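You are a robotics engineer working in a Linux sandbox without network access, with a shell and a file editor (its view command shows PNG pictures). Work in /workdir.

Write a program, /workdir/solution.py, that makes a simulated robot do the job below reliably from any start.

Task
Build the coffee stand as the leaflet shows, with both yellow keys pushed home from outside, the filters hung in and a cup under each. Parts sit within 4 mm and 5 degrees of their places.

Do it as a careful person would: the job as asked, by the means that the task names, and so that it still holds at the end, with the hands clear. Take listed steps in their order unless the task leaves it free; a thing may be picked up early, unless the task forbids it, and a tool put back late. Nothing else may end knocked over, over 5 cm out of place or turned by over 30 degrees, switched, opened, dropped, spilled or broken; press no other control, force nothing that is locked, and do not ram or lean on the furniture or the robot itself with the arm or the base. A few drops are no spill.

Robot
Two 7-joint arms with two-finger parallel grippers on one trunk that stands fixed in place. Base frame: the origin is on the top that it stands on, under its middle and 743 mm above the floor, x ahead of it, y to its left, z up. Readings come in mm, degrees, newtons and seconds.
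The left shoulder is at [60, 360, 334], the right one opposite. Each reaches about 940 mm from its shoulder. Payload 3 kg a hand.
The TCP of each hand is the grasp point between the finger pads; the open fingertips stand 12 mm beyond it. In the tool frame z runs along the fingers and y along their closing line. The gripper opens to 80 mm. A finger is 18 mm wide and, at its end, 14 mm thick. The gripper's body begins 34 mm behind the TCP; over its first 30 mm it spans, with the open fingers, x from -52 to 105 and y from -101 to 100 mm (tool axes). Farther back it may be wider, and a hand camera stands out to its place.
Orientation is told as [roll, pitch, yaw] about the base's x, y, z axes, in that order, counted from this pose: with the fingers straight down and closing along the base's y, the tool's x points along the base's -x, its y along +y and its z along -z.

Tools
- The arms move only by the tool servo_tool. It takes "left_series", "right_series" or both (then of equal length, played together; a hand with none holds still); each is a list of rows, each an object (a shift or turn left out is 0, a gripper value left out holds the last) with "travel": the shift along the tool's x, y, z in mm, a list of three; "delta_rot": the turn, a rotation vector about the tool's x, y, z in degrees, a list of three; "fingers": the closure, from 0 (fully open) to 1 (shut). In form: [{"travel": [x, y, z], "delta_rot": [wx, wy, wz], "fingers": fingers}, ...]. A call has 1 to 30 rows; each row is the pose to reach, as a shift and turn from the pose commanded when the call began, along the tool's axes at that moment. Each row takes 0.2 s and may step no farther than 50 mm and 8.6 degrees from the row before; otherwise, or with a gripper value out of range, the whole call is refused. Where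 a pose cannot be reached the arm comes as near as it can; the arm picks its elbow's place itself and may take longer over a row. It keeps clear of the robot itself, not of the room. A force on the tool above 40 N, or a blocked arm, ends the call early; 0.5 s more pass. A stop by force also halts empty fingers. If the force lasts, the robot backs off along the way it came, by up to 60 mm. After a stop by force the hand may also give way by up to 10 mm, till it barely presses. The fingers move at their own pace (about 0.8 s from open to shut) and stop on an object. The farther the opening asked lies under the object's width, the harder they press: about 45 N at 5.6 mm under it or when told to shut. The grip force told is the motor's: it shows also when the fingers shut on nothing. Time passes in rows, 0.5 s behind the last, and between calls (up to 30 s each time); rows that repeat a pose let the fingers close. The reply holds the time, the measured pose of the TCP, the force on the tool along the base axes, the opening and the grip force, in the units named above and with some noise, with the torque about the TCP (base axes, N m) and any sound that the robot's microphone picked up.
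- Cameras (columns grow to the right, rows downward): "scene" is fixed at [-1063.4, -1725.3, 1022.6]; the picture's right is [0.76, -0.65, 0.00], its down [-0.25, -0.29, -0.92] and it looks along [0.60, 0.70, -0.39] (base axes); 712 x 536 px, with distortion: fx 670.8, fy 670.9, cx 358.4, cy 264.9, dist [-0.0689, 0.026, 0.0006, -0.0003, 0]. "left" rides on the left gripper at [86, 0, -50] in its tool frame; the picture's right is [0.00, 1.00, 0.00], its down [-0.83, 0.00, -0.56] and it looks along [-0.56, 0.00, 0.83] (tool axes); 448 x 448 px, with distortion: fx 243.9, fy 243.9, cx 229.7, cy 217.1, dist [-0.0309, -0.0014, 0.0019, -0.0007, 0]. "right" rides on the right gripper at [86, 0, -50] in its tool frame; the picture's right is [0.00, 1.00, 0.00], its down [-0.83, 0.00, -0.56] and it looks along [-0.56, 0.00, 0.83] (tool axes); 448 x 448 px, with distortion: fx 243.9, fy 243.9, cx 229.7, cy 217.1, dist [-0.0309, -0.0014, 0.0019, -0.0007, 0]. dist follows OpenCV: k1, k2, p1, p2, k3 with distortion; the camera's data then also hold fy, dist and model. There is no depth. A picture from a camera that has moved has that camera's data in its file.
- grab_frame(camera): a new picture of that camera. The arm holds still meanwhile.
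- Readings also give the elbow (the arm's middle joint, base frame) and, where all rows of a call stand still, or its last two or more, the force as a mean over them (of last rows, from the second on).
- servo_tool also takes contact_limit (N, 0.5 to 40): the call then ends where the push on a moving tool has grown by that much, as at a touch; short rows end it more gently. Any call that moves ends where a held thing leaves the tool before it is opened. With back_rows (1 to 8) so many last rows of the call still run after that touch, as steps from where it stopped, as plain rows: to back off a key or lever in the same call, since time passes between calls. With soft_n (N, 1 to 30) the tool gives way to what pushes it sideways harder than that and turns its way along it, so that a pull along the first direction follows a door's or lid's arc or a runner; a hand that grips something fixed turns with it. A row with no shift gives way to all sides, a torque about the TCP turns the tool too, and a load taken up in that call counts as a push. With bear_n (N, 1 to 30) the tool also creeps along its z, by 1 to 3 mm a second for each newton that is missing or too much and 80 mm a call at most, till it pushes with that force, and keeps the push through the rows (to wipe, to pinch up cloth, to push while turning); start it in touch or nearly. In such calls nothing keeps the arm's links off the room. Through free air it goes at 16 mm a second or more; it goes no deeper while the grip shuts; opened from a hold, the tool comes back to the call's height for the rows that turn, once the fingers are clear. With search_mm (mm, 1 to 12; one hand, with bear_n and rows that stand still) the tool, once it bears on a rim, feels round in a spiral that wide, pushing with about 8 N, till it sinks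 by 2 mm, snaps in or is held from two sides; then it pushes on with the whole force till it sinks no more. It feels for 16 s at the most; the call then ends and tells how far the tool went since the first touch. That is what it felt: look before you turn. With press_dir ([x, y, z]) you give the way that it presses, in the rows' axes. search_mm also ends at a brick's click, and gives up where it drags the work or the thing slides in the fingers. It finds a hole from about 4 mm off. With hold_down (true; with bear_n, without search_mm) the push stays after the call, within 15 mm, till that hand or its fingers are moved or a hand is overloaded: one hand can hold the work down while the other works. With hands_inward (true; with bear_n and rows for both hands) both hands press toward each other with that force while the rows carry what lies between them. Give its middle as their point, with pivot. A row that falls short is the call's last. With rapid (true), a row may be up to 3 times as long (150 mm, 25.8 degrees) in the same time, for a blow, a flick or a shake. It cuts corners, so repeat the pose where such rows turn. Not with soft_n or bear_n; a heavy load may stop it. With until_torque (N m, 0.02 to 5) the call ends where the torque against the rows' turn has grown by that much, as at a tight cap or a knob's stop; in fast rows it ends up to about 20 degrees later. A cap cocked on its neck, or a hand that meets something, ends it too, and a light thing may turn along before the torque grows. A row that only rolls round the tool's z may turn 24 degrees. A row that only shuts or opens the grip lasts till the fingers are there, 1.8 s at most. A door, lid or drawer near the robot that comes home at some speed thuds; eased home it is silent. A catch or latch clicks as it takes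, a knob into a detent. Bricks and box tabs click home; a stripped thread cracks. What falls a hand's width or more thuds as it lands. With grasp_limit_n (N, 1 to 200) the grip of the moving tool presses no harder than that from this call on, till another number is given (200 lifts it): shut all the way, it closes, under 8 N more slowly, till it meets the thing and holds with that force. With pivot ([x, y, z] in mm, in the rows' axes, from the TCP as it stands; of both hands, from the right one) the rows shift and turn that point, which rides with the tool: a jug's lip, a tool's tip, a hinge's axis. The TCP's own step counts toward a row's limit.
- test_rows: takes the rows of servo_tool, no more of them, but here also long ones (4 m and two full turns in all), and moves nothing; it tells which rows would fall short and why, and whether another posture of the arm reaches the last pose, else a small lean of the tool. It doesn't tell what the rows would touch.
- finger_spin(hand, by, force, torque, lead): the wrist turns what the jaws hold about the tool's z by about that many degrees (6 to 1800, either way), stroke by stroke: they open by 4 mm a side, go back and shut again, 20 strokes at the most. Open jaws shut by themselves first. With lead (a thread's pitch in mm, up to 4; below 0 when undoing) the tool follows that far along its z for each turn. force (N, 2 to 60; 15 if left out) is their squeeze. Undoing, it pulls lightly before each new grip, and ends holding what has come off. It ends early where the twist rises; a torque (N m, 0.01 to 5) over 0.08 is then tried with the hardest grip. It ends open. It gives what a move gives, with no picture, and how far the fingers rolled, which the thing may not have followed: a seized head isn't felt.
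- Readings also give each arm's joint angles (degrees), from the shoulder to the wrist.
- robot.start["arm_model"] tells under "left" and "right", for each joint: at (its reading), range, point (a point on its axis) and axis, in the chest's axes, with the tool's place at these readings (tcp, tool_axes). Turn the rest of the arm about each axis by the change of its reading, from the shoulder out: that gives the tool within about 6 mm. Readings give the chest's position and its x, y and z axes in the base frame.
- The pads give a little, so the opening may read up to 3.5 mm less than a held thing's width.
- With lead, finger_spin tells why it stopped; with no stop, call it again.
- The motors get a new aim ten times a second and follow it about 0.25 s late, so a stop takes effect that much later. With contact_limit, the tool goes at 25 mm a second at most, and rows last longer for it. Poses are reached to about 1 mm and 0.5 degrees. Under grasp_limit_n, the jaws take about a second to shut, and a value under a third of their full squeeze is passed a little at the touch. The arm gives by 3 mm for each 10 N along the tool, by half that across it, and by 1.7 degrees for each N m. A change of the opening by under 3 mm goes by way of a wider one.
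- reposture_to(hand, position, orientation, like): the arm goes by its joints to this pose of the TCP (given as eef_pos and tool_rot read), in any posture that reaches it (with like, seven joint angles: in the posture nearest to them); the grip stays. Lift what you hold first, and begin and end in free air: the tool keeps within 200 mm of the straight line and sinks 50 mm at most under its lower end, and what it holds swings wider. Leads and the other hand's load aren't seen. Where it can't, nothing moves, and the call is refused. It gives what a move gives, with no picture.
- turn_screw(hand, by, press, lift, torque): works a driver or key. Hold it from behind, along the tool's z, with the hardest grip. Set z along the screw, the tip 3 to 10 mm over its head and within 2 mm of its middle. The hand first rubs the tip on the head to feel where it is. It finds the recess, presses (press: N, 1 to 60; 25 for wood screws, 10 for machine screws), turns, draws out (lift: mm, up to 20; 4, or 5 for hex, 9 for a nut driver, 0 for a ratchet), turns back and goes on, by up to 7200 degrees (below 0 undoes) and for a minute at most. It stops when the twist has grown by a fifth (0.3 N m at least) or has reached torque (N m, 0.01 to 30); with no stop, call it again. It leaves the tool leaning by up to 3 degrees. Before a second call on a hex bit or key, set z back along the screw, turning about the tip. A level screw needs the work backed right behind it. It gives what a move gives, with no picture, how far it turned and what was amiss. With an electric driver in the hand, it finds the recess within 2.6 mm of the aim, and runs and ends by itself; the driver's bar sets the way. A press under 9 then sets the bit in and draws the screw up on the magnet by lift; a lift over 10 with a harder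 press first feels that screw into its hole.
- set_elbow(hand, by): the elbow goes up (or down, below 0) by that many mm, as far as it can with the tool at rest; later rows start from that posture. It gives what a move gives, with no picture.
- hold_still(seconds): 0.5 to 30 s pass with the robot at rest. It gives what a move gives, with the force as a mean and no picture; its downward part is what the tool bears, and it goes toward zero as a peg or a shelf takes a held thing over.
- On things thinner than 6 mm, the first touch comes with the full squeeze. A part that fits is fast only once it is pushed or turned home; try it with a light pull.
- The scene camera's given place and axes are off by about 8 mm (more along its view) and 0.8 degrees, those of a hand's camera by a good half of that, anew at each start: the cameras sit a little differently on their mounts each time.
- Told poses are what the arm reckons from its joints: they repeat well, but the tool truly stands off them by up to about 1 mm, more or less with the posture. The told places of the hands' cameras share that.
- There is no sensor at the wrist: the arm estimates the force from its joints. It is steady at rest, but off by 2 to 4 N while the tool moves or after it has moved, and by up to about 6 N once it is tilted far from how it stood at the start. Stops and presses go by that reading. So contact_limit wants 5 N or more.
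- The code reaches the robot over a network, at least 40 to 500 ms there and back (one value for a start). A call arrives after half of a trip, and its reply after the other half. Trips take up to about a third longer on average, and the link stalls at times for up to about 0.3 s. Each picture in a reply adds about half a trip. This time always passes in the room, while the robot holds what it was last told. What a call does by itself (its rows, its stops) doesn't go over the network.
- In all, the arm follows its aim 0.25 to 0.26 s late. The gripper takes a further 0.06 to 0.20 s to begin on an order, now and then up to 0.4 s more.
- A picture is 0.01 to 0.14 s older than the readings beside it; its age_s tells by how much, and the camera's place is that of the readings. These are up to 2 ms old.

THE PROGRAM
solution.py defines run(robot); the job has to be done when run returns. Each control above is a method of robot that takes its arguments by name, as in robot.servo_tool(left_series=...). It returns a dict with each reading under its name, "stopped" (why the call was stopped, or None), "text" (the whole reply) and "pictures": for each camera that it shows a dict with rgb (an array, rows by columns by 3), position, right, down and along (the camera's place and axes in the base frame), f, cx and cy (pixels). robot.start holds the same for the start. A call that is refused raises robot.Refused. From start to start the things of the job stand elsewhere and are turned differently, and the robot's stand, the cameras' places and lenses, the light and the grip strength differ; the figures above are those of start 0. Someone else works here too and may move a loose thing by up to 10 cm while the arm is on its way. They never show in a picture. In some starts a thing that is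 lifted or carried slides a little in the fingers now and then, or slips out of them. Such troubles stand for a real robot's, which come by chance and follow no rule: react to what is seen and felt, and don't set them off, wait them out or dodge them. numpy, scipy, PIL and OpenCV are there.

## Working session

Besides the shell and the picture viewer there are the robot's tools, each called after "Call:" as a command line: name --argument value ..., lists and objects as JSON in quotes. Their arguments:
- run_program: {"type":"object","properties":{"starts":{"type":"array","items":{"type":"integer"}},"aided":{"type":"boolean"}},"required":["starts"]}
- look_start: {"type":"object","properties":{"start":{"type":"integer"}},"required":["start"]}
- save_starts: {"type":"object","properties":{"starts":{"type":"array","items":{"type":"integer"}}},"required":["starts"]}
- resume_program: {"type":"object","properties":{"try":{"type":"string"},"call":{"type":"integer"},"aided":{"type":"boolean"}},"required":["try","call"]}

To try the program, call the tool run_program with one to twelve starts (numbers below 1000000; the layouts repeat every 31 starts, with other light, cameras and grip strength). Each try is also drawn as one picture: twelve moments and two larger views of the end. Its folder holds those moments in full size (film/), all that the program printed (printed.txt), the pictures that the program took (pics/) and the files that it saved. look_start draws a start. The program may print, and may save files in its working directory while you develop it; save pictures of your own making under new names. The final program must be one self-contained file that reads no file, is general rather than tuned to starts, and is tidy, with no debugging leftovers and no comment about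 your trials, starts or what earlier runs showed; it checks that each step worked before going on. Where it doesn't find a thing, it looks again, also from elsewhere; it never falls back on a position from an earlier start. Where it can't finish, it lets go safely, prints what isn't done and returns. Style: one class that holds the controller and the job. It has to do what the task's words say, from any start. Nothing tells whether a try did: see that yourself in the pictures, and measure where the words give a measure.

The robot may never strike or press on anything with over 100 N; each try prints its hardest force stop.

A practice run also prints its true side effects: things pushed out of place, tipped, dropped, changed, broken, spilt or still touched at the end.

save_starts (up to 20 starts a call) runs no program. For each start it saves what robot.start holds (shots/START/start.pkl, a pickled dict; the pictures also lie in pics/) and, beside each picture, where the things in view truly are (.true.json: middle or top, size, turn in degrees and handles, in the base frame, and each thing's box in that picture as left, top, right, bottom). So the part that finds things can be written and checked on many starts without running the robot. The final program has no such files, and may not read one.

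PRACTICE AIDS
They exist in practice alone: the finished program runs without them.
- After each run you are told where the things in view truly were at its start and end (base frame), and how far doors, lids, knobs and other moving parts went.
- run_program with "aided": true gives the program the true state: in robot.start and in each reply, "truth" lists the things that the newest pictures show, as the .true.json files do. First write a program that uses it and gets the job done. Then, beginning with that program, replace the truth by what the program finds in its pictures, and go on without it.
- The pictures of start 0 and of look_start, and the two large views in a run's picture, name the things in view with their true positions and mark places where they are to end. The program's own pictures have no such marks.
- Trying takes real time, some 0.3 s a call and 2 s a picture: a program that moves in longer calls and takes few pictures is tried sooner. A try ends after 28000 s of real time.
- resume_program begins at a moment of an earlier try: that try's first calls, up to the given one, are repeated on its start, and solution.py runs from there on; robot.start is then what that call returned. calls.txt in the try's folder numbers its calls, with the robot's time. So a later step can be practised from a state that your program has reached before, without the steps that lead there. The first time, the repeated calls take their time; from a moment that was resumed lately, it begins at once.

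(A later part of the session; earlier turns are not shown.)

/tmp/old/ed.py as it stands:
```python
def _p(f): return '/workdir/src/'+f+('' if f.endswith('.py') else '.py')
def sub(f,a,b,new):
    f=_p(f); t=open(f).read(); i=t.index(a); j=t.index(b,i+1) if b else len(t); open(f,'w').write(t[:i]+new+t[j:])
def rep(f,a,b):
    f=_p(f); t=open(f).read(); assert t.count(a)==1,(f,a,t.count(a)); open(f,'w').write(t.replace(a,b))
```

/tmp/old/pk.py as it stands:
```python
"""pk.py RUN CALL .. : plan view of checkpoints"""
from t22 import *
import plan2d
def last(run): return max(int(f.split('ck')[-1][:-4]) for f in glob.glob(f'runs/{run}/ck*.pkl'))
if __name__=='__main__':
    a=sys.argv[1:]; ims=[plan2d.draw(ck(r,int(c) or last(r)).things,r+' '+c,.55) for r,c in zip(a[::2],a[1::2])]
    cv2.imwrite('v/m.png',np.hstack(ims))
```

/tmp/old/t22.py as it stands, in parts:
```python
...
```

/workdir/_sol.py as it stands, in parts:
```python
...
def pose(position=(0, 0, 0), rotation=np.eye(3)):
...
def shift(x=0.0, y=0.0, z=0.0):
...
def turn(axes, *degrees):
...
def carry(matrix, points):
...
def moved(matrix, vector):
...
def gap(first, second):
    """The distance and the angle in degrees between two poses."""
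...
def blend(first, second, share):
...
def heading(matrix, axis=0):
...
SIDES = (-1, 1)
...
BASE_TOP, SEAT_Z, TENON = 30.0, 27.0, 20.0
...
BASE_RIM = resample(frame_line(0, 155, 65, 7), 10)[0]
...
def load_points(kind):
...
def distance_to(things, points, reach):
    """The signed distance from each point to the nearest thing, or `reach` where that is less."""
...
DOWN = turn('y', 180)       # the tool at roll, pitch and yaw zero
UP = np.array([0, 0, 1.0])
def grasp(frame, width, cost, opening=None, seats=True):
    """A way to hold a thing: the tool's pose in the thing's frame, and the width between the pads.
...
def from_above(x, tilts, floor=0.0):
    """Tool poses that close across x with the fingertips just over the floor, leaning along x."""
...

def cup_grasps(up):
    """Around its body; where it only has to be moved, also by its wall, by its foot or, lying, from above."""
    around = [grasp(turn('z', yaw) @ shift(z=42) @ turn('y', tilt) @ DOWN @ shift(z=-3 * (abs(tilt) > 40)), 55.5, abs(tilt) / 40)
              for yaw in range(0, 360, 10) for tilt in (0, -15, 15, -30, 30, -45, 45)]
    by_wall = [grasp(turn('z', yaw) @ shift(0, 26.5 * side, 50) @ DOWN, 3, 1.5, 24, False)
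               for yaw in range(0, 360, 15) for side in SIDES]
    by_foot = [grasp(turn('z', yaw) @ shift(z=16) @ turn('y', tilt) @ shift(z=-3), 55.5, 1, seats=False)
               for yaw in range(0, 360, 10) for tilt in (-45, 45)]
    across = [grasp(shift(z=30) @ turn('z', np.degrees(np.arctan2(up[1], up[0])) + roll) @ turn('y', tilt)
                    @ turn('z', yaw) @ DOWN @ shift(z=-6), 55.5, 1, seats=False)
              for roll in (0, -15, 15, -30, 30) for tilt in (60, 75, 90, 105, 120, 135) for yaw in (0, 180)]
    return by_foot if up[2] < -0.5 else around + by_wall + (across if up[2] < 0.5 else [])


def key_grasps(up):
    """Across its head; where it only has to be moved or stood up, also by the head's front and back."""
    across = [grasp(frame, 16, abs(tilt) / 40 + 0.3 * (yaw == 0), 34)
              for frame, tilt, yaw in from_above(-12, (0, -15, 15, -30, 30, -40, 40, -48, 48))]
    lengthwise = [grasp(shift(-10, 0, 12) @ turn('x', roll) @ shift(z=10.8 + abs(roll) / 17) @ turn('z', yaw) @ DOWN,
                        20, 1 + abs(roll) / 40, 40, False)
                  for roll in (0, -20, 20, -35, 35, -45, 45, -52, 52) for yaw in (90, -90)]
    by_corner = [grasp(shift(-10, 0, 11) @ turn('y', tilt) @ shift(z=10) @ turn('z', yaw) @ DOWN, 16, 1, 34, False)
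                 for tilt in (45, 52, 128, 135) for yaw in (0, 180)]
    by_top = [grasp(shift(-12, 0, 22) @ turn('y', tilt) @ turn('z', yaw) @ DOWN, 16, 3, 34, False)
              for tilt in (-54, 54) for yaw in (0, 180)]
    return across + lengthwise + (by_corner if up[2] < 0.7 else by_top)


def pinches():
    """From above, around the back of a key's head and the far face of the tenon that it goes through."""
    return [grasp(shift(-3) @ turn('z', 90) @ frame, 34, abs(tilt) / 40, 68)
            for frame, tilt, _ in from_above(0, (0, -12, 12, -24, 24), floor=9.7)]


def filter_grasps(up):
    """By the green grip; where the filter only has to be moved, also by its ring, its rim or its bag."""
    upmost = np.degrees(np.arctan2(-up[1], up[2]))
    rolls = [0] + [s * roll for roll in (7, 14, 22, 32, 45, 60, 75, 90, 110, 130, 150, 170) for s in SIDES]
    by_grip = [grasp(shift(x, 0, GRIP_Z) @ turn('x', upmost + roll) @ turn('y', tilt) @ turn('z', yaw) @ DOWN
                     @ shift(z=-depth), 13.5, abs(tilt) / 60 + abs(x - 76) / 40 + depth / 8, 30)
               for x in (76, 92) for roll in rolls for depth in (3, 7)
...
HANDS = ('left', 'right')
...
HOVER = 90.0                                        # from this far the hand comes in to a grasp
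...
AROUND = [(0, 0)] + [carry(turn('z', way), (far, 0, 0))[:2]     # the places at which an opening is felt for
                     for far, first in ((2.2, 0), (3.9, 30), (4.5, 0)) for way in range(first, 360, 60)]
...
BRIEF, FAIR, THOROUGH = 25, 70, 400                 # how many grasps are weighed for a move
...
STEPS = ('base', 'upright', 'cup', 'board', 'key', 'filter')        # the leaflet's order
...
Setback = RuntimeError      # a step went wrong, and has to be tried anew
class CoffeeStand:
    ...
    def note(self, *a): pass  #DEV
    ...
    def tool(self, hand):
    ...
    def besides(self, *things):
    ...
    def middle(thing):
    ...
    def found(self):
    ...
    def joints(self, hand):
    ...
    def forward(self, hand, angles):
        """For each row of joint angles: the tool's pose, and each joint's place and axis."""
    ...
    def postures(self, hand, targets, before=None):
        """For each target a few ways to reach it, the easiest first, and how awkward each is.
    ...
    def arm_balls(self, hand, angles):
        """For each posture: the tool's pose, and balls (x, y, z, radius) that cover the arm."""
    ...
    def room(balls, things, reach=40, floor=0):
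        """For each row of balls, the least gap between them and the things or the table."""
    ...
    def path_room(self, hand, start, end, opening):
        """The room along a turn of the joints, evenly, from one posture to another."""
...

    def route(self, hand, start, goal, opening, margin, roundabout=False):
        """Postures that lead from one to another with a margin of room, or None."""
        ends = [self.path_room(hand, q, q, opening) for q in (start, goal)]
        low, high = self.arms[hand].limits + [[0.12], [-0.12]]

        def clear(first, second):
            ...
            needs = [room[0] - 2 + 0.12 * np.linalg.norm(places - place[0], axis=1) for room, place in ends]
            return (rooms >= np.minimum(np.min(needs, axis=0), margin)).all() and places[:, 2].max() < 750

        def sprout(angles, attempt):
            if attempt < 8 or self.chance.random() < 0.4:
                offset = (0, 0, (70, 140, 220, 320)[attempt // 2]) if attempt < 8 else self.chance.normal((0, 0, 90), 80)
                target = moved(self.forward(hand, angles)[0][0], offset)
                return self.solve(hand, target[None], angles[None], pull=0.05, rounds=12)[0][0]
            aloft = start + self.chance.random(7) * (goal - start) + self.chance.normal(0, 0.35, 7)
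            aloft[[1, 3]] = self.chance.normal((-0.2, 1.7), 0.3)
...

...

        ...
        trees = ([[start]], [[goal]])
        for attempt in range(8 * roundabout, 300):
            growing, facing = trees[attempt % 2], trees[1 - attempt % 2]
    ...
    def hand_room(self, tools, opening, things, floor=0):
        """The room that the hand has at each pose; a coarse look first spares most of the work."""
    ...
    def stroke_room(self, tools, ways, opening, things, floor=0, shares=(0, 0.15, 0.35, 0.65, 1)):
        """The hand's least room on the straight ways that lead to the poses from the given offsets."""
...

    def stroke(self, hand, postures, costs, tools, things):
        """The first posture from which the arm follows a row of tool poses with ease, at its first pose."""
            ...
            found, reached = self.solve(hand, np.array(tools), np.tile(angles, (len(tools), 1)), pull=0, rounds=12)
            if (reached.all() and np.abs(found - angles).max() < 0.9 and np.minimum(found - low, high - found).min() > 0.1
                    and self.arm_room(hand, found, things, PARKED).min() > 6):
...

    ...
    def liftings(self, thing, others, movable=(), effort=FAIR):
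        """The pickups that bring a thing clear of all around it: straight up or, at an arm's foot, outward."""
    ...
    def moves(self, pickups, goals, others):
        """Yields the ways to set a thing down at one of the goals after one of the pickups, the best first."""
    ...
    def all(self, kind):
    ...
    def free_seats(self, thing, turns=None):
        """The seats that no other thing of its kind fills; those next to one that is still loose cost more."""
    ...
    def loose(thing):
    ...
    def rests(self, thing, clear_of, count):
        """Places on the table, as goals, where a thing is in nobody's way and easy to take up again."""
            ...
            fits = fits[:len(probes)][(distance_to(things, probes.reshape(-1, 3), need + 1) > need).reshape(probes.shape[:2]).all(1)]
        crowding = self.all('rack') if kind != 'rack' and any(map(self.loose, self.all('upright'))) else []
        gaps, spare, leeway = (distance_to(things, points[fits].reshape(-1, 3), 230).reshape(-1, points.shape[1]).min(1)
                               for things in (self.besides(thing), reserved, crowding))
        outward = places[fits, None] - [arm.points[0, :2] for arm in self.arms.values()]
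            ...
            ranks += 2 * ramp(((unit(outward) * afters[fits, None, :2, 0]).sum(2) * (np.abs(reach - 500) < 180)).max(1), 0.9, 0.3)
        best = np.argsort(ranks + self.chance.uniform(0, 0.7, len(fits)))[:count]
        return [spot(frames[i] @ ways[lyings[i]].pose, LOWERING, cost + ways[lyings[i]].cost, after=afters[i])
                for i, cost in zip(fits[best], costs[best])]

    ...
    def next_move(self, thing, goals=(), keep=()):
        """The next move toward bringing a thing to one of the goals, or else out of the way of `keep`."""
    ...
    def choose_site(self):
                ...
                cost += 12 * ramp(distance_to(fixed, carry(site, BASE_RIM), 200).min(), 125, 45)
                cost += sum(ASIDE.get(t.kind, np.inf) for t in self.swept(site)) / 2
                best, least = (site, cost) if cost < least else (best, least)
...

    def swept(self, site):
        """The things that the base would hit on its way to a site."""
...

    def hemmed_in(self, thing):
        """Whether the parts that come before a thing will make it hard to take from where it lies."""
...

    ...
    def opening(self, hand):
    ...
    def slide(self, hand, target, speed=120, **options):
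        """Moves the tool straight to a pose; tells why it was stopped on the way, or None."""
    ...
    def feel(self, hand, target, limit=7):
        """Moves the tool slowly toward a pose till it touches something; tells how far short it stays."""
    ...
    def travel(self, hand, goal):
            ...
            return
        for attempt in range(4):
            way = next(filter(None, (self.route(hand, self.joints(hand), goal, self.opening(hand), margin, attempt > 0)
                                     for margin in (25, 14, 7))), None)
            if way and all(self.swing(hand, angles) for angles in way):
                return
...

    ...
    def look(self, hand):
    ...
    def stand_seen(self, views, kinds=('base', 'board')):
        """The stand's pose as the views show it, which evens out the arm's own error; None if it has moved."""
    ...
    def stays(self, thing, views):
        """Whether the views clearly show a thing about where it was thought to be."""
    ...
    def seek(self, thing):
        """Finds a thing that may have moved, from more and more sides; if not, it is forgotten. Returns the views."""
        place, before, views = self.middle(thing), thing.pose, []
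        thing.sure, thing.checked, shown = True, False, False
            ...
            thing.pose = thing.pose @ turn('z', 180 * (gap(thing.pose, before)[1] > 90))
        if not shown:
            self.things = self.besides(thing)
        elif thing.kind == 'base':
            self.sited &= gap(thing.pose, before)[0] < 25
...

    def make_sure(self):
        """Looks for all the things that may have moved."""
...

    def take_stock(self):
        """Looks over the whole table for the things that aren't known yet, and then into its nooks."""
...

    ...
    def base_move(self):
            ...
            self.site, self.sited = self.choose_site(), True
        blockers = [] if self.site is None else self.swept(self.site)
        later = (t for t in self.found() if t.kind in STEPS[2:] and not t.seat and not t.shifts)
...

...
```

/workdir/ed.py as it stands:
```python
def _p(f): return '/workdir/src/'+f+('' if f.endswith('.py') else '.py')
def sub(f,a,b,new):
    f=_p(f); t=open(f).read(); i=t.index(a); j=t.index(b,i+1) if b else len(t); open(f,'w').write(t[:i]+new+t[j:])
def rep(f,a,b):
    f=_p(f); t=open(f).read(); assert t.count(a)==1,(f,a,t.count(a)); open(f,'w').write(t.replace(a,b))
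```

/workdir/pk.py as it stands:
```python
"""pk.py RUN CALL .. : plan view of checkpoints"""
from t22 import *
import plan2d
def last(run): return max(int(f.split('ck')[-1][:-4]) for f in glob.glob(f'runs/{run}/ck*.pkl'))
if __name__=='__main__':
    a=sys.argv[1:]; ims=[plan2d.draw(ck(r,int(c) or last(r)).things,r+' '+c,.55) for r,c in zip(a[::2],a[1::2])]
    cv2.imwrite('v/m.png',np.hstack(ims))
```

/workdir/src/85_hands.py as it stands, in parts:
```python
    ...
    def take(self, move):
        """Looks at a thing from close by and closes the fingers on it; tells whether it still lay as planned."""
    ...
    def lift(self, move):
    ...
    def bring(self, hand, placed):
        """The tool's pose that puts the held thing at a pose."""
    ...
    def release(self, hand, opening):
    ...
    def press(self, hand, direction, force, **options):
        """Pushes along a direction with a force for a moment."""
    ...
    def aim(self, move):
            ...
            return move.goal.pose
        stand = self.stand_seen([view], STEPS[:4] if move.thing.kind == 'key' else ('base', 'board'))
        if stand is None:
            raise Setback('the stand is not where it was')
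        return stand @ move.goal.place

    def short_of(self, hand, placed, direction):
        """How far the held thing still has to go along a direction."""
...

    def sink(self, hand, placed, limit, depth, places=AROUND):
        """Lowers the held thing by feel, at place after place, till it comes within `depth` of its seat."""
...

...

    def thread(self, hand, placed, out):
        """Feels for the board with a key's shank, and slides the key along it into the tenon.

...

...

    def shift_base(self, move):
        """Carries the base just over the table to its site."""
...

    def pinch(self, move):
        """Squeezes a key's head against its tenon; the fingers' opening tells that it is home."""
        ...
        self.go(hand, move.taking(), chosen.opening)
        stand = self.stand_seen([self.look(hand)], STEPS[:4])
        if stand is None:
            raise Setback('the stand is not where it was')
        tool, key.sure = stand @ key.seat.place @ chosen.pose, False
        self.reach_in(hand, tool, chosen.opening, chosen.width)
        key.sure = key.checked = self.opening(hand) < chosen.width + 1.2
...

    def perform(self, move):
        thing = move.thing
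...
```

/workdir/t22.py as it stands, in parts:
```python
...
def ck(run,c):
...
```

```bash
cd /workdir; python3 - <<'E'
from ed import *
rep('85_hands',"""        stand = self.stand_seen([view], STEPS[:4] if move.thing.kind == 'key' else ('base', 'board'))
        if stand is None:
            raise Setback('the stand is not where it was')
        return stand @ move.goal.place
""","""        return self.intact_stand(view, move.thing.kind) @ move.goal.place

    def intact_stand(self, view, coming):
        \"\"\"The stand's pose in a view, if all is in its place for the kind of part that is coming.\"\"\"
        stand = self.stand_seen([view], STEPS[:4] if coming in ('board', 'key') else ('base', 'board'))
        if stand is None or (coming == 'board' and any(t.seen > 60 and t.match < 0.4 for t in self.all('upright'))):
            self.distrust(STEPS)
            raise Setback('the stand is not as it was')
        return stand
""")
rep('85_hands',"""        stand = self.stand_seen([self.look(hand)], STEPS[:4])
        if stand is None:
            raise Setback('the stand is not where it was')
        tool, key.sure = stand @ key.seat.place @ chosen.pose, False
""","""        tool, key.sure = self.intact_stand(self.look(hand), 'key') @ key.seat.place @ chosen.pose, False
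""")
sub('85_hands',"    def sink(self","    def thread(self",'''    def sink(self, hand, placed, limit, depth, places=AROUND, clear=0):
        """Lowers the held thing by feel, at place after place, till it comes within `depth` of its seat.

        Between two places it is lifted, at least till it is `clear` of its seat by that much.
        """
        for attempt, offset in enumerate(places):
            aimed = moved(placed, self.stand()[:3, :2] @ offset)
            if attempt:
                self.slide(hand, moved(self.tool(hand), max(clear - self.short_of(hand, placed, -UP), 6) * UP), 30)
                self.slide(hand, self.bring(hand, moved(aimed, self.short_of(hand, placed, -UP) * UP)), 30)
            self.feel(hand, self.bring(hand, moved(aimed, -4 * UP)), limit)
            self.note('sink short', np.round(offset, 1), self.short_of(hand, placed, -UP))  #DEV
            if self.short_of(hand, placed, -UP) < depth:
                return
        raise Setback(f'the {self.held[hand].kind} does not go in')

    def plug(self, hand, placed):
        """Feels a tenon into its mortise, or the board onto its tenons, and pushes it home."""
        if self.held[hand].kind == 'upright':
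            self.sink(hand, placed, 10, TENON - 6)
        else:       # caught by one tenon only, the board tips and seems to go in
            self.sink(hand, placed, 8, 14, AROUND[:7], 44)
        self.press(hand, -UP, 20)
        if self.short_of(hand, placed, -UP) > 3.5:
            self.press(hand, -UP, 25, search_mm=3)
        self.note('plug short after press', self.short_of(hand, placed, -UP), (self.held[hand].pose - placed)[:3, 3])  #DEV
        if not -5 < self.short_of(hand, placed, -UP) < 3.5:
            raise Setback(f'the {self.held[hand].kind} does not go home')

''')
rep('80_look',"""        if not shown:
            self.things = self.besides(thing)
""","""        if seat and not (shown and thing.seat) and thing.kind in ('upright', 'board'):
            self.distrust(STEPS[STEPS.index(thing.kind) + 1:])
        if not shown:
            self.things = self.besides(thing)
""")
rep('80_look',"place, before, views = self.middle(thing), thing.pose, []","place, before, seat, views = self.middle(thing), thing.pose, thing.seat, []")
sub('80_look',"    def make_sure(self):","    def take_stock",'''    def distrust(self, kinds):
        """Notes that the stand's parts of these kinds have to be looked at again."""
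        for thing in self.found():
            thing.sure &= not (thing.kind in kinds and (thing.seat or thing.kind == 'base'))

    def make_sure(self):
        """Looks for all the things that may have moved: the base, the loose ones, then the stand from below."""
        views = []
        for thing in sorted(self.found(), key=lambda t: (t.kind != 'base', STEPS.index(t.kind) if t.seat else 0, t.match)):
            if not thing.sure:
                thing.sure = True
                if thing.kind == 'base' or not (views and self.stays(thing, views)):
                    views = self.seek(thing)

''')
E
grep -n "sure" src/*.py | cut -c1-170
```

```text
src/10_shapes.py:274:    return Record(identity=object(), kind=kind, pose=placed, seat=None, in_hand=None, sure=True, checked=False,
src/70_move.py:23:            other.sure &= bool(distance_to([other], points_of(thing)[::4], 60).min() > 50 or other.kind == 'leaflet')
src/70_move.py:50:        """Moves the tool straight to a pose through free air, and makes sure that it gets there."""
src/80_look.py:89:            self.all('base')[0].sure = False
src/80_look.py:91:        self.all('base')[0].sure &= bool(gap(change @ stand, stand)[0] < 2.5)
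src/80_look.py:130:        thing.sure, thing.checked, shown = True, False, False
src/80_look.py:155:            thing.sure &= not (thing.kind in kinds and (thing.seat or thing.kind == 'base'))
src/80_look.py:157:    def make_sure(self):
src/80_look.py:161:            if not thing.sure:
src/80_look.py:162:                thing.sure = True
src/85_hands.py:32:        thing.sure = self.confirm(thing, views)
src/85_hands.py:34:        if not thing.sure or np.any(np.greater(gap(planned @ chosen.pose, tool), (7, 7))):
src/85_hands.py:36:        thing.sure = False
src/85_hands.py:39:            other.sure &= other is not thing and distance_to([thing], points_of(other), 3).min() > 2.5 or bool(other.seat)
src/85_hands.py:189:            thing.sure = self.confirm(thing, views) and plain(thing) and np.all(np.less(gap(thing.pose, goal.after), (12, 10)))
src/85_hands.py:192:            thing.sure = self.sits(thing, views)
src/85_hands.py:193:        self.note('set', thing.kind, thing.sure, np.round(gap(thing.pose, placed), 1))  #DEV
src/85_hands.py:215:        thing.sure = False
src/85_hands.py:227:            again = attempt < 2 and self.all('base')[0].sure and (goal.final or goal.place is not None)
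src/85_hands.py:253:        tool, key.sure = self.intact_stand(self.look(hand), 'key') @ key.seat.place @ chosen.pose, False
src/85_hands.py:255:        key.sure = key.checked = self.opening(hand) < chosen.width + 1.2
src/90_job.py:38:                thing.sure = False
src/90_job.py:76:        self.make_sure()
src/90_job.py:86:            thing.sure = self.sits(thing, views) or thing.seen < 40 or thing.kind not in ('key', 'filter')
src/90_job.py:88:        return all(thing.sure for thing in self.things) or self.reviews > 2
src/90_job.py:117:        self.make_sure()
```

```bash
cd /workdir; python3 t44.py 016 | cut -c1-190
```

```text
016_start17 [177 cup seat calls 2 rise 91 far 2 at [ 592. -360.  132.]  cup True [ 616.4 -419.2   22.8] [-0.5  0.8 -0. ] 0.49 False
016_start17 [290 cup rest calls 4 rise 97 far 20 at [ 575. -421.  128.]  cup False [ 569.  -419.9   38.6] [-0.8 -0.1  0.6] 0.08 False
016_start21 [621 rack rest calls 2 rise 90 far 1 at [ 334. -485.  187.]  rack True [ 334.4 -484.4   50.3] [0. 0. 1.] 0.91 False
016_start21 [644 rack rest calls 3 rise 90 far 125 at [ 254. -578.  186.]  rack True [ 280.4 -556.4   50. ] [ 0. -0.  1.] 0.94 False
016_start7 [139 base rest calls 6 rise 108 far 28 at [ 244. -181.  138.]  base True [ 232.8 -199.    15. ] [ 0. -0.  1.] 0.88 False
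017_start35 [160 base rest calls 6 rise 110 far 0 at [ 215. -190.  139.]  base True [ 215.4 -192.    15. ] [ 0. -0.  1.] 0.84 False
017_start35 [189 base rest calls 6 rise 111 far 1 at [ 217. -193.  140.]  base True [ 216.  -194.9   15. ] [-0.  0.  1.] 0.81 False
017_start40 [160 upright seat calls 3 rise 102 far 52 at [321. 234. 119.]  upright True [328.8 249.4   7. ] [-0. -0.  1.] 0.78 False
017_start40 [201 upright seat calls 5 rise 159 far 128 at [334. 130. 175.]  upright True [302.2 228.8  16.4] [-0.  -0.2  1. ] 0.79 False
017_start40 [230 upright seat calls 2 rise 89 far 1 at [278. 228. 116.]  upright True [298.2 232.7   7. ] [-0. -0.  1.] 0.81 False
017_start51 [45 board rest calls 3 rise 91 far 249 at [471. 285. 104.]  board True [476.5 274.9   7.3] [ 0. -0.  1.] 0.92 False
017_start51 [315 cup rest calls 2 rise 77 far 1 at [ 664. -511.  111.]  cup True [ 668.3 -527.8   22.7] [-0.5 -0.8 -0. ] 0.69 False
017_start54 [69 base rest calls 5 rise 109 far 0 at [230. -42. 138.]  base True [227.7 -42.4  15. ] [ 0. -0.  1.] 0.87 False
017_start54 [275 upright seat calls 2 rise 90 far 0 at [ 373. -268.  107.] []
017_start56 [170 upright seat calls 2 rise 90 far 1 at [268. 321. 106.]  upright True [244.1 318.5   7.2] [-0. -0.  1.] 0.88 False
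017_start56 [197 upright seat calls 2 rise 86 far 2 at [270. 308. 103.]  upright True [251.  311.3   7. ] [-0. -0.  1.] 0.88 False
017_start56 [222 upright seat calls 2 rise 87 far 1 at [272. 300. 103.]  upright True [268.5 314.6   7.2] [0. 0. 1.] 0.88 False
017_start56 [649 filter seat calls 2 rise 108 far 1 at [ 224. -637.  128.]  filter True [ 265.2 -607.4   17.7] [-0.3 -0.9  0.3] 0.76 Fals
017_start59 [136 base rest calls 5 rise 110 far 1 at [257. -44. 140.]  base True [257.6 -44.3  15. ] [ 0. -0.  1.] 0.9 False
017_start59 [200 upright seat calls 2 rise 88 far 0 at [267. 347. 104.]  upright True [238.  332.7   7.1] [-0.  0.  1.] 0.88 False
017_start59 [227 upright seat calls 2 rise 82 far 0 at [262. 322.  99.]  upright True [257.9 356.2   7. ] [ 0. -0.  1.] 0.86 False
017_start59 [255 upright seat calls 2 rise 89 far 1 at [284. 350. 106.]  upright True [263.  343.    7.7] [ 0. -0.  1.] 0.62 False
017_start59 [338 cup seat calls 3 rise 91 far 1 at [455. -15. 133.]  cup True [507.1 -69.4  22.8] [-0.5  0.8  0. ] 0.75 False
017_start59 [510 key seat calls 2 rise 81 far 1 at [524. 310.  94.]  key True [513.5 292.8  11. ] [ 0. -0.  1.] 0.77 False
017_start59 [579 filter seat calls 2 rise 108 far 1 at [401. 411. 131.]  filter True [387.4 473.5  18.5] [-0.4  0.9  0.3] 0.71 False
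020_start31 [185 upright rest calls 2 rise 86 far 1 at [ 252. -327.  102.]  upright True [ 261.7 -308.9    7. ] [0. 0. 1.] 0.87 False
020_start34 [95 base rest calls 6 rise 113 far 2 at [ 197. -142.  143.]  base True [ 197.4 -141.5   15. ] [0. 0. 1.] 0.93 False
020_start34 [119 base rest calls 6 rise 114 far 6 at [ 201. -136.  144.]  base True [ 202.  -140.1   15. ] [-0.  0.  1.] 0.87 False
020_start36 [462 cup seat calls 3 rise 502 far 124 at [563. 216. 544.]  cup True [545.7 193.   22.8] [-0.5  0.8  0. ] 0.56 False
020_start36 [495 cup seat calls 3 rise 159 far 13 at [ 447. -145.  201.]  cup True [ 496.6 -200.1   37. ] [0.9 0.4 0. ] 0.71 False
020_start36 [527 key rest calls 3 rise 90 far 177 at [356. 299. 113.]  key True [425.6 259.7  11. ] [-0. -0.  1.] 0.63 False
020_start36 [907 rack rest calls 3 rise 90 far 181 at [ 369. -462.  187.]  rack False [ 368.8 -461.6   50.1] [0. 0. 1.] 0.22 False
020_start39 [90 key rest calls 4 rise 207 far 570 at [ 596. -524.  221.]  key False [ 586.4 -540.6   11.1] [-0. -0.  1.] 0.13 False
020_start39 [121 base rest calls 6 rise 113 far 7 at [ 209. -114.  144.]  base True [ 205.7 -102.8   15. ] [ 0. -0.  1.] 0.88 False
020_start39 [142 base rest calls 6 rise 112 far 10 at [ 210. -114.  143.]  base True [ 208.3 -102.3   15. ] [0. 0. 1.] 0.82 False
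020_start39 [168 base rest calls 6 rise 102 far 85 at [215. -18. 134.]  base True [215.2 -72.6  15. ] [ 0. -0.  1.] 0.88 False
020_start39 [189 base rest calls 5 rise 100 far 38 at [212. -34. 133.]  base True [214.8 -75.   15. ] [0. 0. 1.] 0.82 False
020_start39 [372 cup seat calls 3 rise 90 far 3 at [ 404. -218.  132.]  cup True [ 345.1 -181.4   22.8] [-0.5  0.8  0. ] 0.65 False
020_start39 [398 cup rest calls 5 rise 70 far 50 at [ 394. -182.  104.]  cup True [ 437.7 -196.5   28.9] [ 0. -0.  1.] 0.73 False
020_start39 [449 board seat calls 2 rise 90 far 1 at [509. 409. 106.]  board True [513.4 407.3   7.2] [ 0. -0.  1.] 0.93 False
020_start41 [47 board rest calls 2 rise 27 far 0 at [323. 158.  42.] []
020_start41 [169 base rest calls 5 rise 108 far 0 at [221. -84. 138.]  base True [220.9 -84.2  15. ] [0. 0. 1.] 0.9 False
020_start41 [764 filter seat calls 3 rise 181 far 80 at [ 494. -656.  201.]  filter True [ 506.9 -637.7   17. ] [-0.3  0.9  0.3] 0.73 Fals
020_start46 [333 key seat calls 2 rise 84 far 1 at [528. -14. 100.]  key True [522.8 -33.9  11. ] [ 0. -0.  1.] 0.78 False
020_start46 [357 key seat calls 4 rise 297 far 167 at [ 425. -148.  313.]  key True [ 489.5 -189.8    8. ] [ 0.  1. -0.] 0.79 False
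020_start47 [72 filter rest calls 3 rise 108 far 4 at [ 280. -280.  147.]  filter True [ 328.7 -235.2   53.2] [0.5 0.8 0.1] 0.73 False
020_start47 [255 cup seat calls 2 rise 91 far 2 at [435. -14. 133.] []
020_start47 [281 cup seat calls 2 rise 89 far 1 at [442. -19. 131.] []
020_start47 [2070 rack rest calls 2 rise 90 far 1 at [ 396. -517.  186.]  rack True [ 395.7 -505.    50.3] [-0. -0.  1.] 0.89 False
base rest [221, 221, 222, 222, 222, 222, 222, 222, 222, 222, 222, 459, 459, 459, 459, 460, 460, 460, 460, 460]
board rest [104, 104, 104, 105, 106, 107, 107, 108, 108, 108, 109, 110, 175]
board seat [299, 299, 343, 368, 369, 369, 369, 369, 369, 369, 369, 369, 370, 371, 372, 426, 599, 637, 703]
cup rest [124, 124, 124, 128, 129, 131, 132, 132, 133, 133, 133, 133, 135, 136, 140, 194, 202, 202, 202, 202, 202, 203, 272, 272, 272, 273, 285, 322, 344, 406]
cup seat [139, 140, 203, 209, 210, 234, 272, 272, 279, 280, 304, 346, 348, 351, 352, 352, 353, 354, 359, 360, 361, 410, 419, 425, 434, 439, 451, 452, 452, 459, 532, 541, 562, 575, 605, 610, 
filter rest [128, 130, 131, 138, 160, 171, 186, 194, 197, 198, 199, 205, 214, 215, 218, 218, 223, 227, 256, 275, 287, 335, 561, 721]
filter seat [349, 349, 349, 349, 350, 350, 350, 350, 350, 350, 350, 350, 350, 351, 351, 351, 351, 351, 351, 352, 352, 353, 365, 402, 402, 402, 403, 403, 403, 403, 403, 403, 403, 404, 404, 40
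key rest [104, 106, 106, 107, 112, 113, 113, 114, 114, 114, 174, 174, 176, 176, 182, 183, 183, 183, 183, 183, 184, 244, 246, 252, 267, 325, 434, 447, 534]
key seat [278, 278, 278, 278, 278, 278, 279, 279, 280, 280, 280, 280, 280, 280, 280, 296, 297, 299, 305, 307, 324, 328, 330, 347, 347, 348, 348, 348, 348, 348, 348, 348, 348, 348, 348, 348, 
rack rest [186, 186, 186, 186, 186, 186, 187, 187, 187, 187, 187, 187, 187, 187, 187, 187, 187, 187, 187, 187, 187, 187, 187, 187, 188, 214, 256, 327, 404, 512, 564]
upright rest [104, 106, 106, 107, 107, 164, 177, 177, 188, 189, 204]
upright seat [170, 170, 170, 170, 175, 176, 178, 194, 195, 195, 195, 195, 195, 220, 220, 220, 220, 220, 220, 220, 220, 220, 220, 220, 220, 220, 220, 221, 240, 247, 290, 290, 290, 290, 290, 3
```

```bash
cd /workdir; python3 pk.py 020_start46 391 020_start36 724
```

```text
(no output)
```

View /workdir/v/m.png

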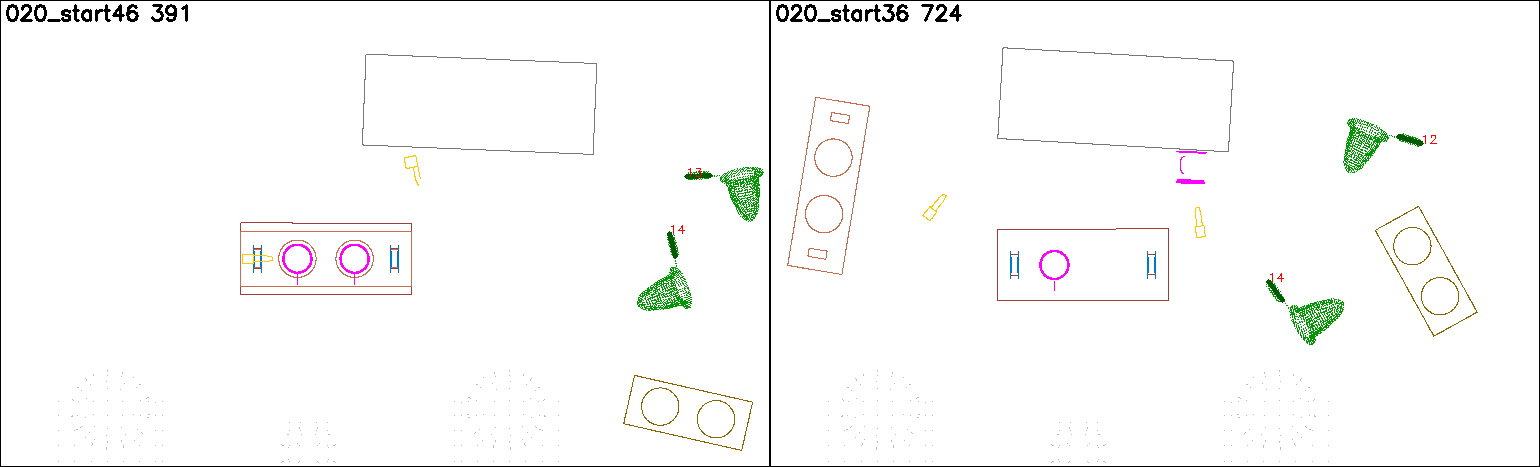

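```bash
cd /workdir; cp -r src /tmp/src_ctx11a; python3 - <<'E'
from ed import *
sub('15_grasps',"def cup_grasps(up):","def pinches",'''def cup_grasps(up):
    """Around its body; where it only has to be moved, also by its wall, its foot, its handle or its ends."""
    upmost = np.degrees(np.arctan2(up[1], up[0]))
    around = [grasp(turn('z', yaw) @ shift(z=42) @ turn('y', tilt) @ DOWN @ shift(z=-3 * (abs(tilt) > 40)), 55.5, abs(tilt) / 40)
              for yaw in range(0, 360, 10) for tilt in (0, -15, 15, -30, 30, -45, 45)]
    by_wall = [grasp(turn('z', yaw) @ shift(0, 26.5 * side, 50) @ DOWN, 3, 1.5, 24, False)
               for yaw in range(0, 360, 15) for side in SIDES]
    by_foot = [grasp(turn('z', yaw) @ shift(z=16) @ turn('y', tilt) @ shift(z=-3), 55.5, 1, seats=False)
               for yaw in range(0, 360, 10) for tilt in (-45, 45)]
    across = [grasp(shift(z=z) @ turn('z', upmost + roll) @ turn('y', tilt) @ turn('z', yaw) @ DOWN @ shift(z=-6),
                    55.5, 1 + abs(z - 30) / 10, 70 if z != 30 else 80, False)
              for z in (30, 16, 44) for roll in (0, -15, 15, -30, 30) for tilt in range(45, 136, 15) for yaw in (0, 180)]
    by_ends = [grasp(shift(z=29) @ turn('z', upmost + roll) @ shift(21) @ turn('y', 90) @ turn('z', yaw) @ DOWN, 58, 3, 74, False)
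               for roll in range(-45, 46, 15) for yaw in (90, -90)]
    by_handle = [grasp(shift(45, 0, 34) @ turn('y', tilt) @ turn('z', yaw) @ DOWN, 5, 3, 22, False)
                 for tilt in range(45, 136, 15) for yaw in (0, 180)]
    return by_foot if up[2] < -0.5 else around + by_wall + (across + by_ends + by_handle if up[2] < 0.5 else [])


def key_grasps(up):
    """Across its head; where it only has to be moved or stood up, also by the head's other faces."""
    across = [grasp(frame, 16, abs(tilt) / 40 + 0.3 * (yaw == 0), 34)
              for frame, tilt, yaw in from_above(-12, (0, -15, 15, -30, 30, -40, 40, -48, 48))]
    lengthwise = [grasp(shift(-10, 0, 12) @ turn('x', roll) @ shift(z=10.8 + abs(roll) / 17) @ turn('z', yaw) @ DOWN,
                        20, 1 + abs(roll) / 40, 40, False)
                  for roll in (0, -20, 20, -35, 35, -45, 45, -52, 52) for yaw in (90, -90)]
    by_corner = [grasp(shift(-10, 0, 11) @ turn('y', tilt) @ shift(z=10) @ turn('z', yaw) @ DOWN, 16, 1, 34, False)
                 for tilt in (45, 52, 128, 135) for yaw in (0, 180)]
    by_top = [grasp(shift(-12, 0, 22) @ turn('y', tilt) @ turn('z', yaw) @ DOWN, 16, 3, 34, False)
              for tilt in (-54, 54) for yaw in (0, 180)]
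    faces = [(shift(-10, 0, 11) @ turn('x', s * 90), 22, -8) for s in SIDES]
    faces += [(shift(-10, 0, 19.5) @ turn('zx', 90, s * 90), 20, -8) for s in SIDES]
    faces += [(shift(-10, 0, 11) @ turn('x', 180), 16, -11)]
    faces += [(shift(-10, 0, 11) @ turn('zy', yaw, 90), width, -4) for yaw, width in ((0, 16), (90, 22))]
    fallen = [grasp(face @ frame, width, 3, width + 14, False) for face, width, floor in faces
              for frame, _, _ in from_above(0, range(-45, 46, 15), floor) if face[:3, 2] @ up > 0.7]
    return across + lengthwise + fallen + (by_corner if up[2] < 0.7 else by_top)


''')

# low routes
rep('50_arm',"def route(self, hand, start, goal, opening, margin, roundabout=False):\n        \"\"\"Postures that lead from one to another with a margin of room, or None.\"\"\"\n        ends = [self.path_room(hand, q, q, opening) for q in (start, goal)]\n",
 "def route(self, hand, start, goal, opening, margin, climb=750, roundabout=False):\n        \"\"\"Postures that lead from one to another with a margin of room and a limited climb, or None.\"\"\"\n        ends = [self.path_room(hand, q, q, opening) for q in (start, goal)]\n        ceiling = min(max(place[0, 2] for _, place in ends) + climb, 750)\n")
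rep('50_arm',"places[:, 2].max() < 750","places[:, 2].max() < ceiling")
rep('50_arm',"for attempt in range(8 * roundabout, 300):","for attempt in range(8 * roundabout, 300 if climb > 300 else 120):")
rep('50_arm',"offset = (0, 0, (70, 140, 220, 320)[attempt // 2]) if attempt < 8 else self.chance.normal((0, 0, 90), 80)\n                target = moved(self.forward(hand, angles)[0][0], offset)\n",
 "offset = (0, 0, (70, 140, 220, 320)[attempt // 2]) if attempt < 8 else self.chance.normal((0, 0, 90), 80)\n                target = moved(self.forward(hand, angles)[0][0], offset)\n                target[2, 3] = min(target[2, 3], ceiling - 20)\n")
rep('70_move',"""        for attempt in range(4):
            way = next(filter(None, (self.route(hand, self.joints(hand), goal, self.opening(hand), margin, attempt > 0)
                                     for margin in (25, 14, 7))), None)
""","""        limits = [(25, 80), (25, 180)] * bool(self.held[hand]) + [(25, 750), (14, 750), (7, 750)]    # loads are kept low
        for attempt in range(4):
            way = next(filter(None, (self.route(hand, self.joints(hand), goal, self.opening(hand), *limit, attempt > 0)
                                     for limit in limits)), None)
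""")

# skimming
sub('60_plan',"    def swept(self, site):","    def hemmed_in",'''    def swept(self, thing, placed):
        """The things that the base or the rack would hit on a straight way over the table to a pose."""
        body = BASE_RIM if thing.kind == 'base' else load_points(thing.kind)[::3]
        shares = np.linspace(0, 1, int(max(gap(thing.pose, placed)) / 10) + 2)
        points = np.vstack([carry(blend(thing.pose, placed, share), body) for share in shares])
        return [t for t in self.besides(thing)
                if distance_to([t], points, 12).min() < min(distance_to([t], points[:len(body)], 12).min() - 1, 8)]

    def may_skim(self, move):
        """Whether the held rack can be kept just over the table all the way to its goal."""
        hand, thing, others = move.hand, move.thing, self.besides(move.thing)
        tools = [self.bring(hand, blend(thing.pose, move.goal.pose, share)) for share in np.linspace(0, 1, 12)]
        return (not self.swept(thing, move.goal.pose) and self.hand_room(tools, move.grasp.opening, others).min() > 3
                and self.stroke(hand, self.joints(hand)[None], np.zeros(1), tools, others, 1.4) is not None)

''')
rep('60_plan',"for t in self.swept(site))","for t in self.swept(base, site))")
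rep('90_job',"self.swept(self.site)","self.swept(base, self.site)")
rep('60_plan',"def stroke(self, hand, postures, costs, tools, things):","def stroke(self, hand, postures, costs, tools, things, swing=0.9):")
rep('60_plan',"np.abs(found - angles).max() < 0.9","np.abs(found - angles).max() < swing")
rep('60_plan',"""        crowding = self.all('rack') if kind != 'rack' and any(map(self.loose, self.all('upright'))) else []
""","""        crowding = self.all('rack') if kind != 'rack' and any(map(self.loose, self.all('upright'))) else []
        crowding += self.all('leaflet') if kind in ('cup', 'key', 'filter') else []
""")
rep('60_plan',"""        best = np.argsort(ranks + self.chance.uniform(0, 0.7, len(fits)))[:count]
""","""        if kind == 'rack':          # it is safest when it can stay just over the table, and is hardly turned
            for i in np.argsort(ranks)[:150]:
                skims = gap(thing.pose, afters[fits[i]])[1] < 60 and not self.swept(thing, afters[fits[i]])
                ranks[i], costs[i] = ranks[i] - 4 * skims, costs[i] - 4 * skims
            costs += 4
        best = np.argsort(ranks + self.chance.uniform(0, 0.7, len(fits)))[:count]
""")
sub('85_hands',"    def shift_base(self, move):","    def pinch(self",'''    def skim(self, move):
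        """Carries the base or the rack just over the table to its goal."""
        hand, thing, start, goal = move.hand, move.thing, move.thing.pose, move.goal.pose
        try:
            self.slide(hand, moved(self.tool(hand), 9 * UP), 15)
            for share in np.linspace(0, 1, int(gap(start, goal)[0] / 120) + 2)[1:]:
                if self.slide(hand, self.bring(hand, moved(blend(start, goal, share), 9 * UP)), 22):
                    raise Setback(f'the {thing.kind} was stopped on its way')
            self.feel(hand, self.bring(hand, moved(goal, -2 * UP)), 12)
        finally:
            self.release(hand, move.grasp.opening)
            thing.pose = pose(thing.pose[:3, 3] * [1, 1, 0]) @ turn('z', heading(thing.pose))
        thing.shifts += 1

''')
sub('85_hands',"    def perform(self, move):",None,'''    def convey(self, move):
        """Brings a thing that has just been taken to its goal."""
        thing = move.thing
        if thing.kind == 'rack' and self.rack_home is None:
            self.rack_home = thing.pose
        if thing.kind == 'base':
            self.site, self.sited = None, False
            self.skim(move)
            self.sited = True
        elif thing.kind == 'rack' and self.may_skim(move):
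            self.skim(move)
        else:
            self.lift(move)
            self.deliver(move)

    def perform(self, move):
        self.note('MOVE', move.thing.kind, move.hand, *(('to', move.goal.side, move.goal.final, move.goal.pose[:3, 3]) if move.goal else ['pinch']), 'cost', round(move.cost, 1), 'w', move.grasp.width)  #DEV
        try:
            if move.goal is None:
                self.pinch(move)
            elif self.take(move):
                self.convey(move)
            else:  #DEV
                self.note('replan')  #DEV
        except Setback:
            self.failures.append((move.hand, move.thing.kind, move.grasp.pose))
            raise
''')
E
cat > t48.py <<'E'
from pk import *
for run,c,kind in (('020_start46',391,'key'),('020_start36',724,'cup')):
    job=ck(run,c); job.all('beyond')[0].pose=job.all('leaflet')[0].pose; job.failures=[]
    t=[t for t in job.all(kind) if not t.seat][0]; print(t.pose.round(1))
    t0=time.time(); o=job.besides(t); P=job.liftings(t,o,[x for x in o if job.loose(x)],THOROUGH)
    print([(p.hand[0],round(p.cost,1),p.grasp.width,[b.kind for b in p.blockers],p.taking() is not None) for p in P[:10]])
    m=job.next_move(t,job.free_seats(t)); print(m and (m.thing.kind,m.grasp.width,m.goal.pose.round(1)),time.time()-t0)
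E
python3 t48.py
```

```text
[[  -1.     0.    -0.2  498.5]
 [  -0.2    0.     1.  -199.3]
 [   0.     1.    -0.     8. ]
 [   0.     0.     0.     1. ]]
[('r', np.float64(4.2), 22, [], False), ('l', np.float64(4.3), 22, [], False), ('r', np.float64(4.6), 22, [], False), ('l', np.float64(4.6), 22, [], False)]
None 0.6760809421539307
[[  -0.    -0.1    1.   467.8]
 [   0.4   -0.9   -0.  -203.2]
 [   0.9    0.4    0.    26.6]
 [   0.     0.     0.     1. ]]
[('l', np.float64(2.8), 55.5, [], False), ('r', np.float64(3.1), 5, [], True), ('r', np.float64(3.2), 5, [], False), ('l', np.float64(3.2), 5, [], True), ('l', np.float64(3.2), 5, [], False), ('r', np.float64(3.3), 5, [], False), ('l', np.float64(3.4), 5, [], True), ('l', np.float64(4.1), 5, [], False), ('r', np.float64(4.1), 5, [], False), ('r', np.float64(4.2), 55.5, [], True)]
None 5.7790446281433105
```

```bash
cd /workdir; cat > t49.py <<'E'
from pk import *
job=ck('020_start46',391); job.all('beyond')[0].pose=job.all('leaflet')[0].pose; job.failures=[]
t=[t for t in job.all('key') if not t.seat][0]; o=job.besides(t)
print(job.all('leaflet')[0].pose[:3,3],heading(job.all('leaflet')[0].pose),job.stand()[:3,3])
G=[g for g in key_grasps(t.pose[2,:3]) if g.cost==3]
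for g in G:
    T=t.pose@g.pose
    rooms={x.kind:job.stroke_room([T],-HOVER*T[:3,2],g.opening,[x],-99)[0] for x in [t]+o}
    rooms={k:round(float(v),1) for k,v in rooms.items() if v<10}
    s=''
    for h in HANDS:
        Q,C=job.postures(h,[T]); 
        s+=' %s '%h[0]+str([ (round(float(c),1),{x.kind:int(r) for x in o if (r:=job.room(job.arm_balls(h,q[None])[1][:,6:],[x])[0])<7}) for q,c in zip(Q[0],C[0]) if c<np.inf][:3])
    print(g.width,T[:3,2].round(1),T[:3,0].round(1),rooms,s if all(v>0 for v in rooms.values()) else '')
job=ck('020_start36',724); job.all('beyond')[0].pose=job.all('leaflet')[0].pose; job.failures=[]
t=[t for t in job.all('cup') if not t.seat][0]; o=job.besides(t)
P=job.liftings(t,o,[x for x in o if job.loose(x)],THOROUGH); R=job.rests(t,(),45); print(len(R),[ (r.pose[2,:3].round(1),r.cost) for r in R[:8]], len(job.top))
print(list(itertools.islice(job.moves(P,R,o),1)))
E
python3 t49.py | cut -c1-250
```

```text
[ 528.77 -307.67   -0.  ] -2.3435779936764254 [330.41 -31.85  -0.  ]
22 [-0.7 -0.1 -0.7] [ 0.7  0.1 -0.7] {'beyond': -5.4, 'leaflet': -39.3} 
22 [-0.7 -0.1 -0.7] [-0.7 -0.1  0.7] {'beyond': -5.4, 'leaflet': -39.3} 
22 [-0.5 -0.1 -0.9] [ 0.8  0.2 -0.5] {'leaflet': -18.2} 
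22 [-0.5 -0.1 -0.9] [-0.8 -0.2  0.5] {'leaflet': -27.1} 
22 [-0.3 -0.1 -1. ] [ 0.9  0.2 -0.3] {'leaflet': -4.5} 
22 [-0.3 -0.1 -1. ] [-0.9 -0.2  0.3] {'leaflet': -3.0} 
22 [-0. -0. -1.] [ 1.   0.2 -0. ] {'leaflet': -4.7} 
22 [-0. -0. -1.] [-1.  -0.2  0. ] {'leaflet': 4.4}  l [(0.3, {'board': -44, 'upright': -15}), (0.3, {'board': -44, 'upright': -15}), (0.3, {'board': -44, 'upright': -16})] r [(0.1, {'board': -40, 'upright': -12}), (0.1, {'board': -40, 'upright': -11}
22 [ 0.3  0.1 -1. ] [0.9 0.2 0.3] {'leaflet': -4.2} 
22 [ 0.3  0.1 -1. ] [-0.9 -0.2 -0.3] {'base': 6.0, 'leaflet': 8.5}  l [(0.3, {'board': -48, 'upright': -50}), (0.3, {'board': -48, 'upright': -49}), (0.3, {'board': -48, 'upright': -53})] r [(0.3, {'board': -47, 'upright': -60}), (0.3, {'board': -48,
22 [ 0.5  0.1 -0.9] [0.8 0.2 0.5] {'board': -22.2, 'leaflet': 8.1, 'upright': -4.6} 
22 [ 0.5  0.1 -0.9] [-0.8 -0.2 -0.5] {'base': 4.9, 'board': -22.2, 'leaflet': 8.1, 'upright': 9.6} 
22 [ 0.7  0.1 -0.7] [0.7 0.1 0.7] {'board': -11.5, 'upright': -19.1} 
22 [ 0.7  0.1 -0.7] [-0.7 -0.1 -0.7] {'base': 4.9, 'board': -11.5, 'upright': -7.1} 
20 [ 0.1 -0.7 -0.7] [-0.1  0.7 -0.7] {'base': -1.8, 'leaflet': -4.8} 
20 [ 0.1 -0.7 -0.7] [ 0.1 -0.7  0.7] {'base': -1.8, 'leaflet': -11.0} 
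20 [ 0.1 -0.5 -0.9] [-0.2  0.8 -0.5] {'base': 3.8, 'board': 9.3, 'leaflet': -4.8} 
20 [ 0.1 -0.5 -0.9] [ 0.2 -0.8  0.5] {'base': 3.8, 'board': 9.3, 'leaflet': -2.9} 
20 [ 0.1 -0.3 -1. ] [-0.2  0.9 -0.3] {'board': 8.9, 'leaflet': -5.5} 
20 [ 0.1 -0.3 -1. ] [ 0.2 -0.9  0.3] {'board': 8.9, 'leaflet': -3.0} 
20 [-0. -0. -1.] [-0.2  1.  -0. ] {'leaflet': -4.8} 
20 [-0. -0. -1.] [ 0.2 -1.   0. ] {'leaflet': -6.0} 
20 [-0.1  0.3 -1. ] [-0.2  0.9  0.3] {'leaflet': -5.2} 
20 [-0.1  0.3 -1. ] [ 0.2 -0.9 -0.3] {'leaflet': -0.9} 
20 [-0.1  0.5 -0.9] [-0.2  0.8  0.5] {'leaflet': -5.6} 
20 [-0.1  0.5 -0.9] [ 0.2 -0.8 -0.5] {'leaflet': -6.3} 
20 [-0.1  0.7 -0.7] [-0.1  0.7  0.7] {'leaflet': -27.0} 
20 [-0.1  0.7 -0.7] [ 0.1 -0.7 -0.7] {'leaflet': -11.0} 
45 [(array([0.3, 0.1, 0.9]), np.float64(1.3750879209557503)), (array([0., 0., 1.]), np.float64(2.512662948721888)), (array([0.3, 0.1, 0.9]), np.float64(1.4386077138757751)), (array([0., 0., 1.]), np.float64(2.5993512952045736)), (array([0., 0., 1.]),
[]
```

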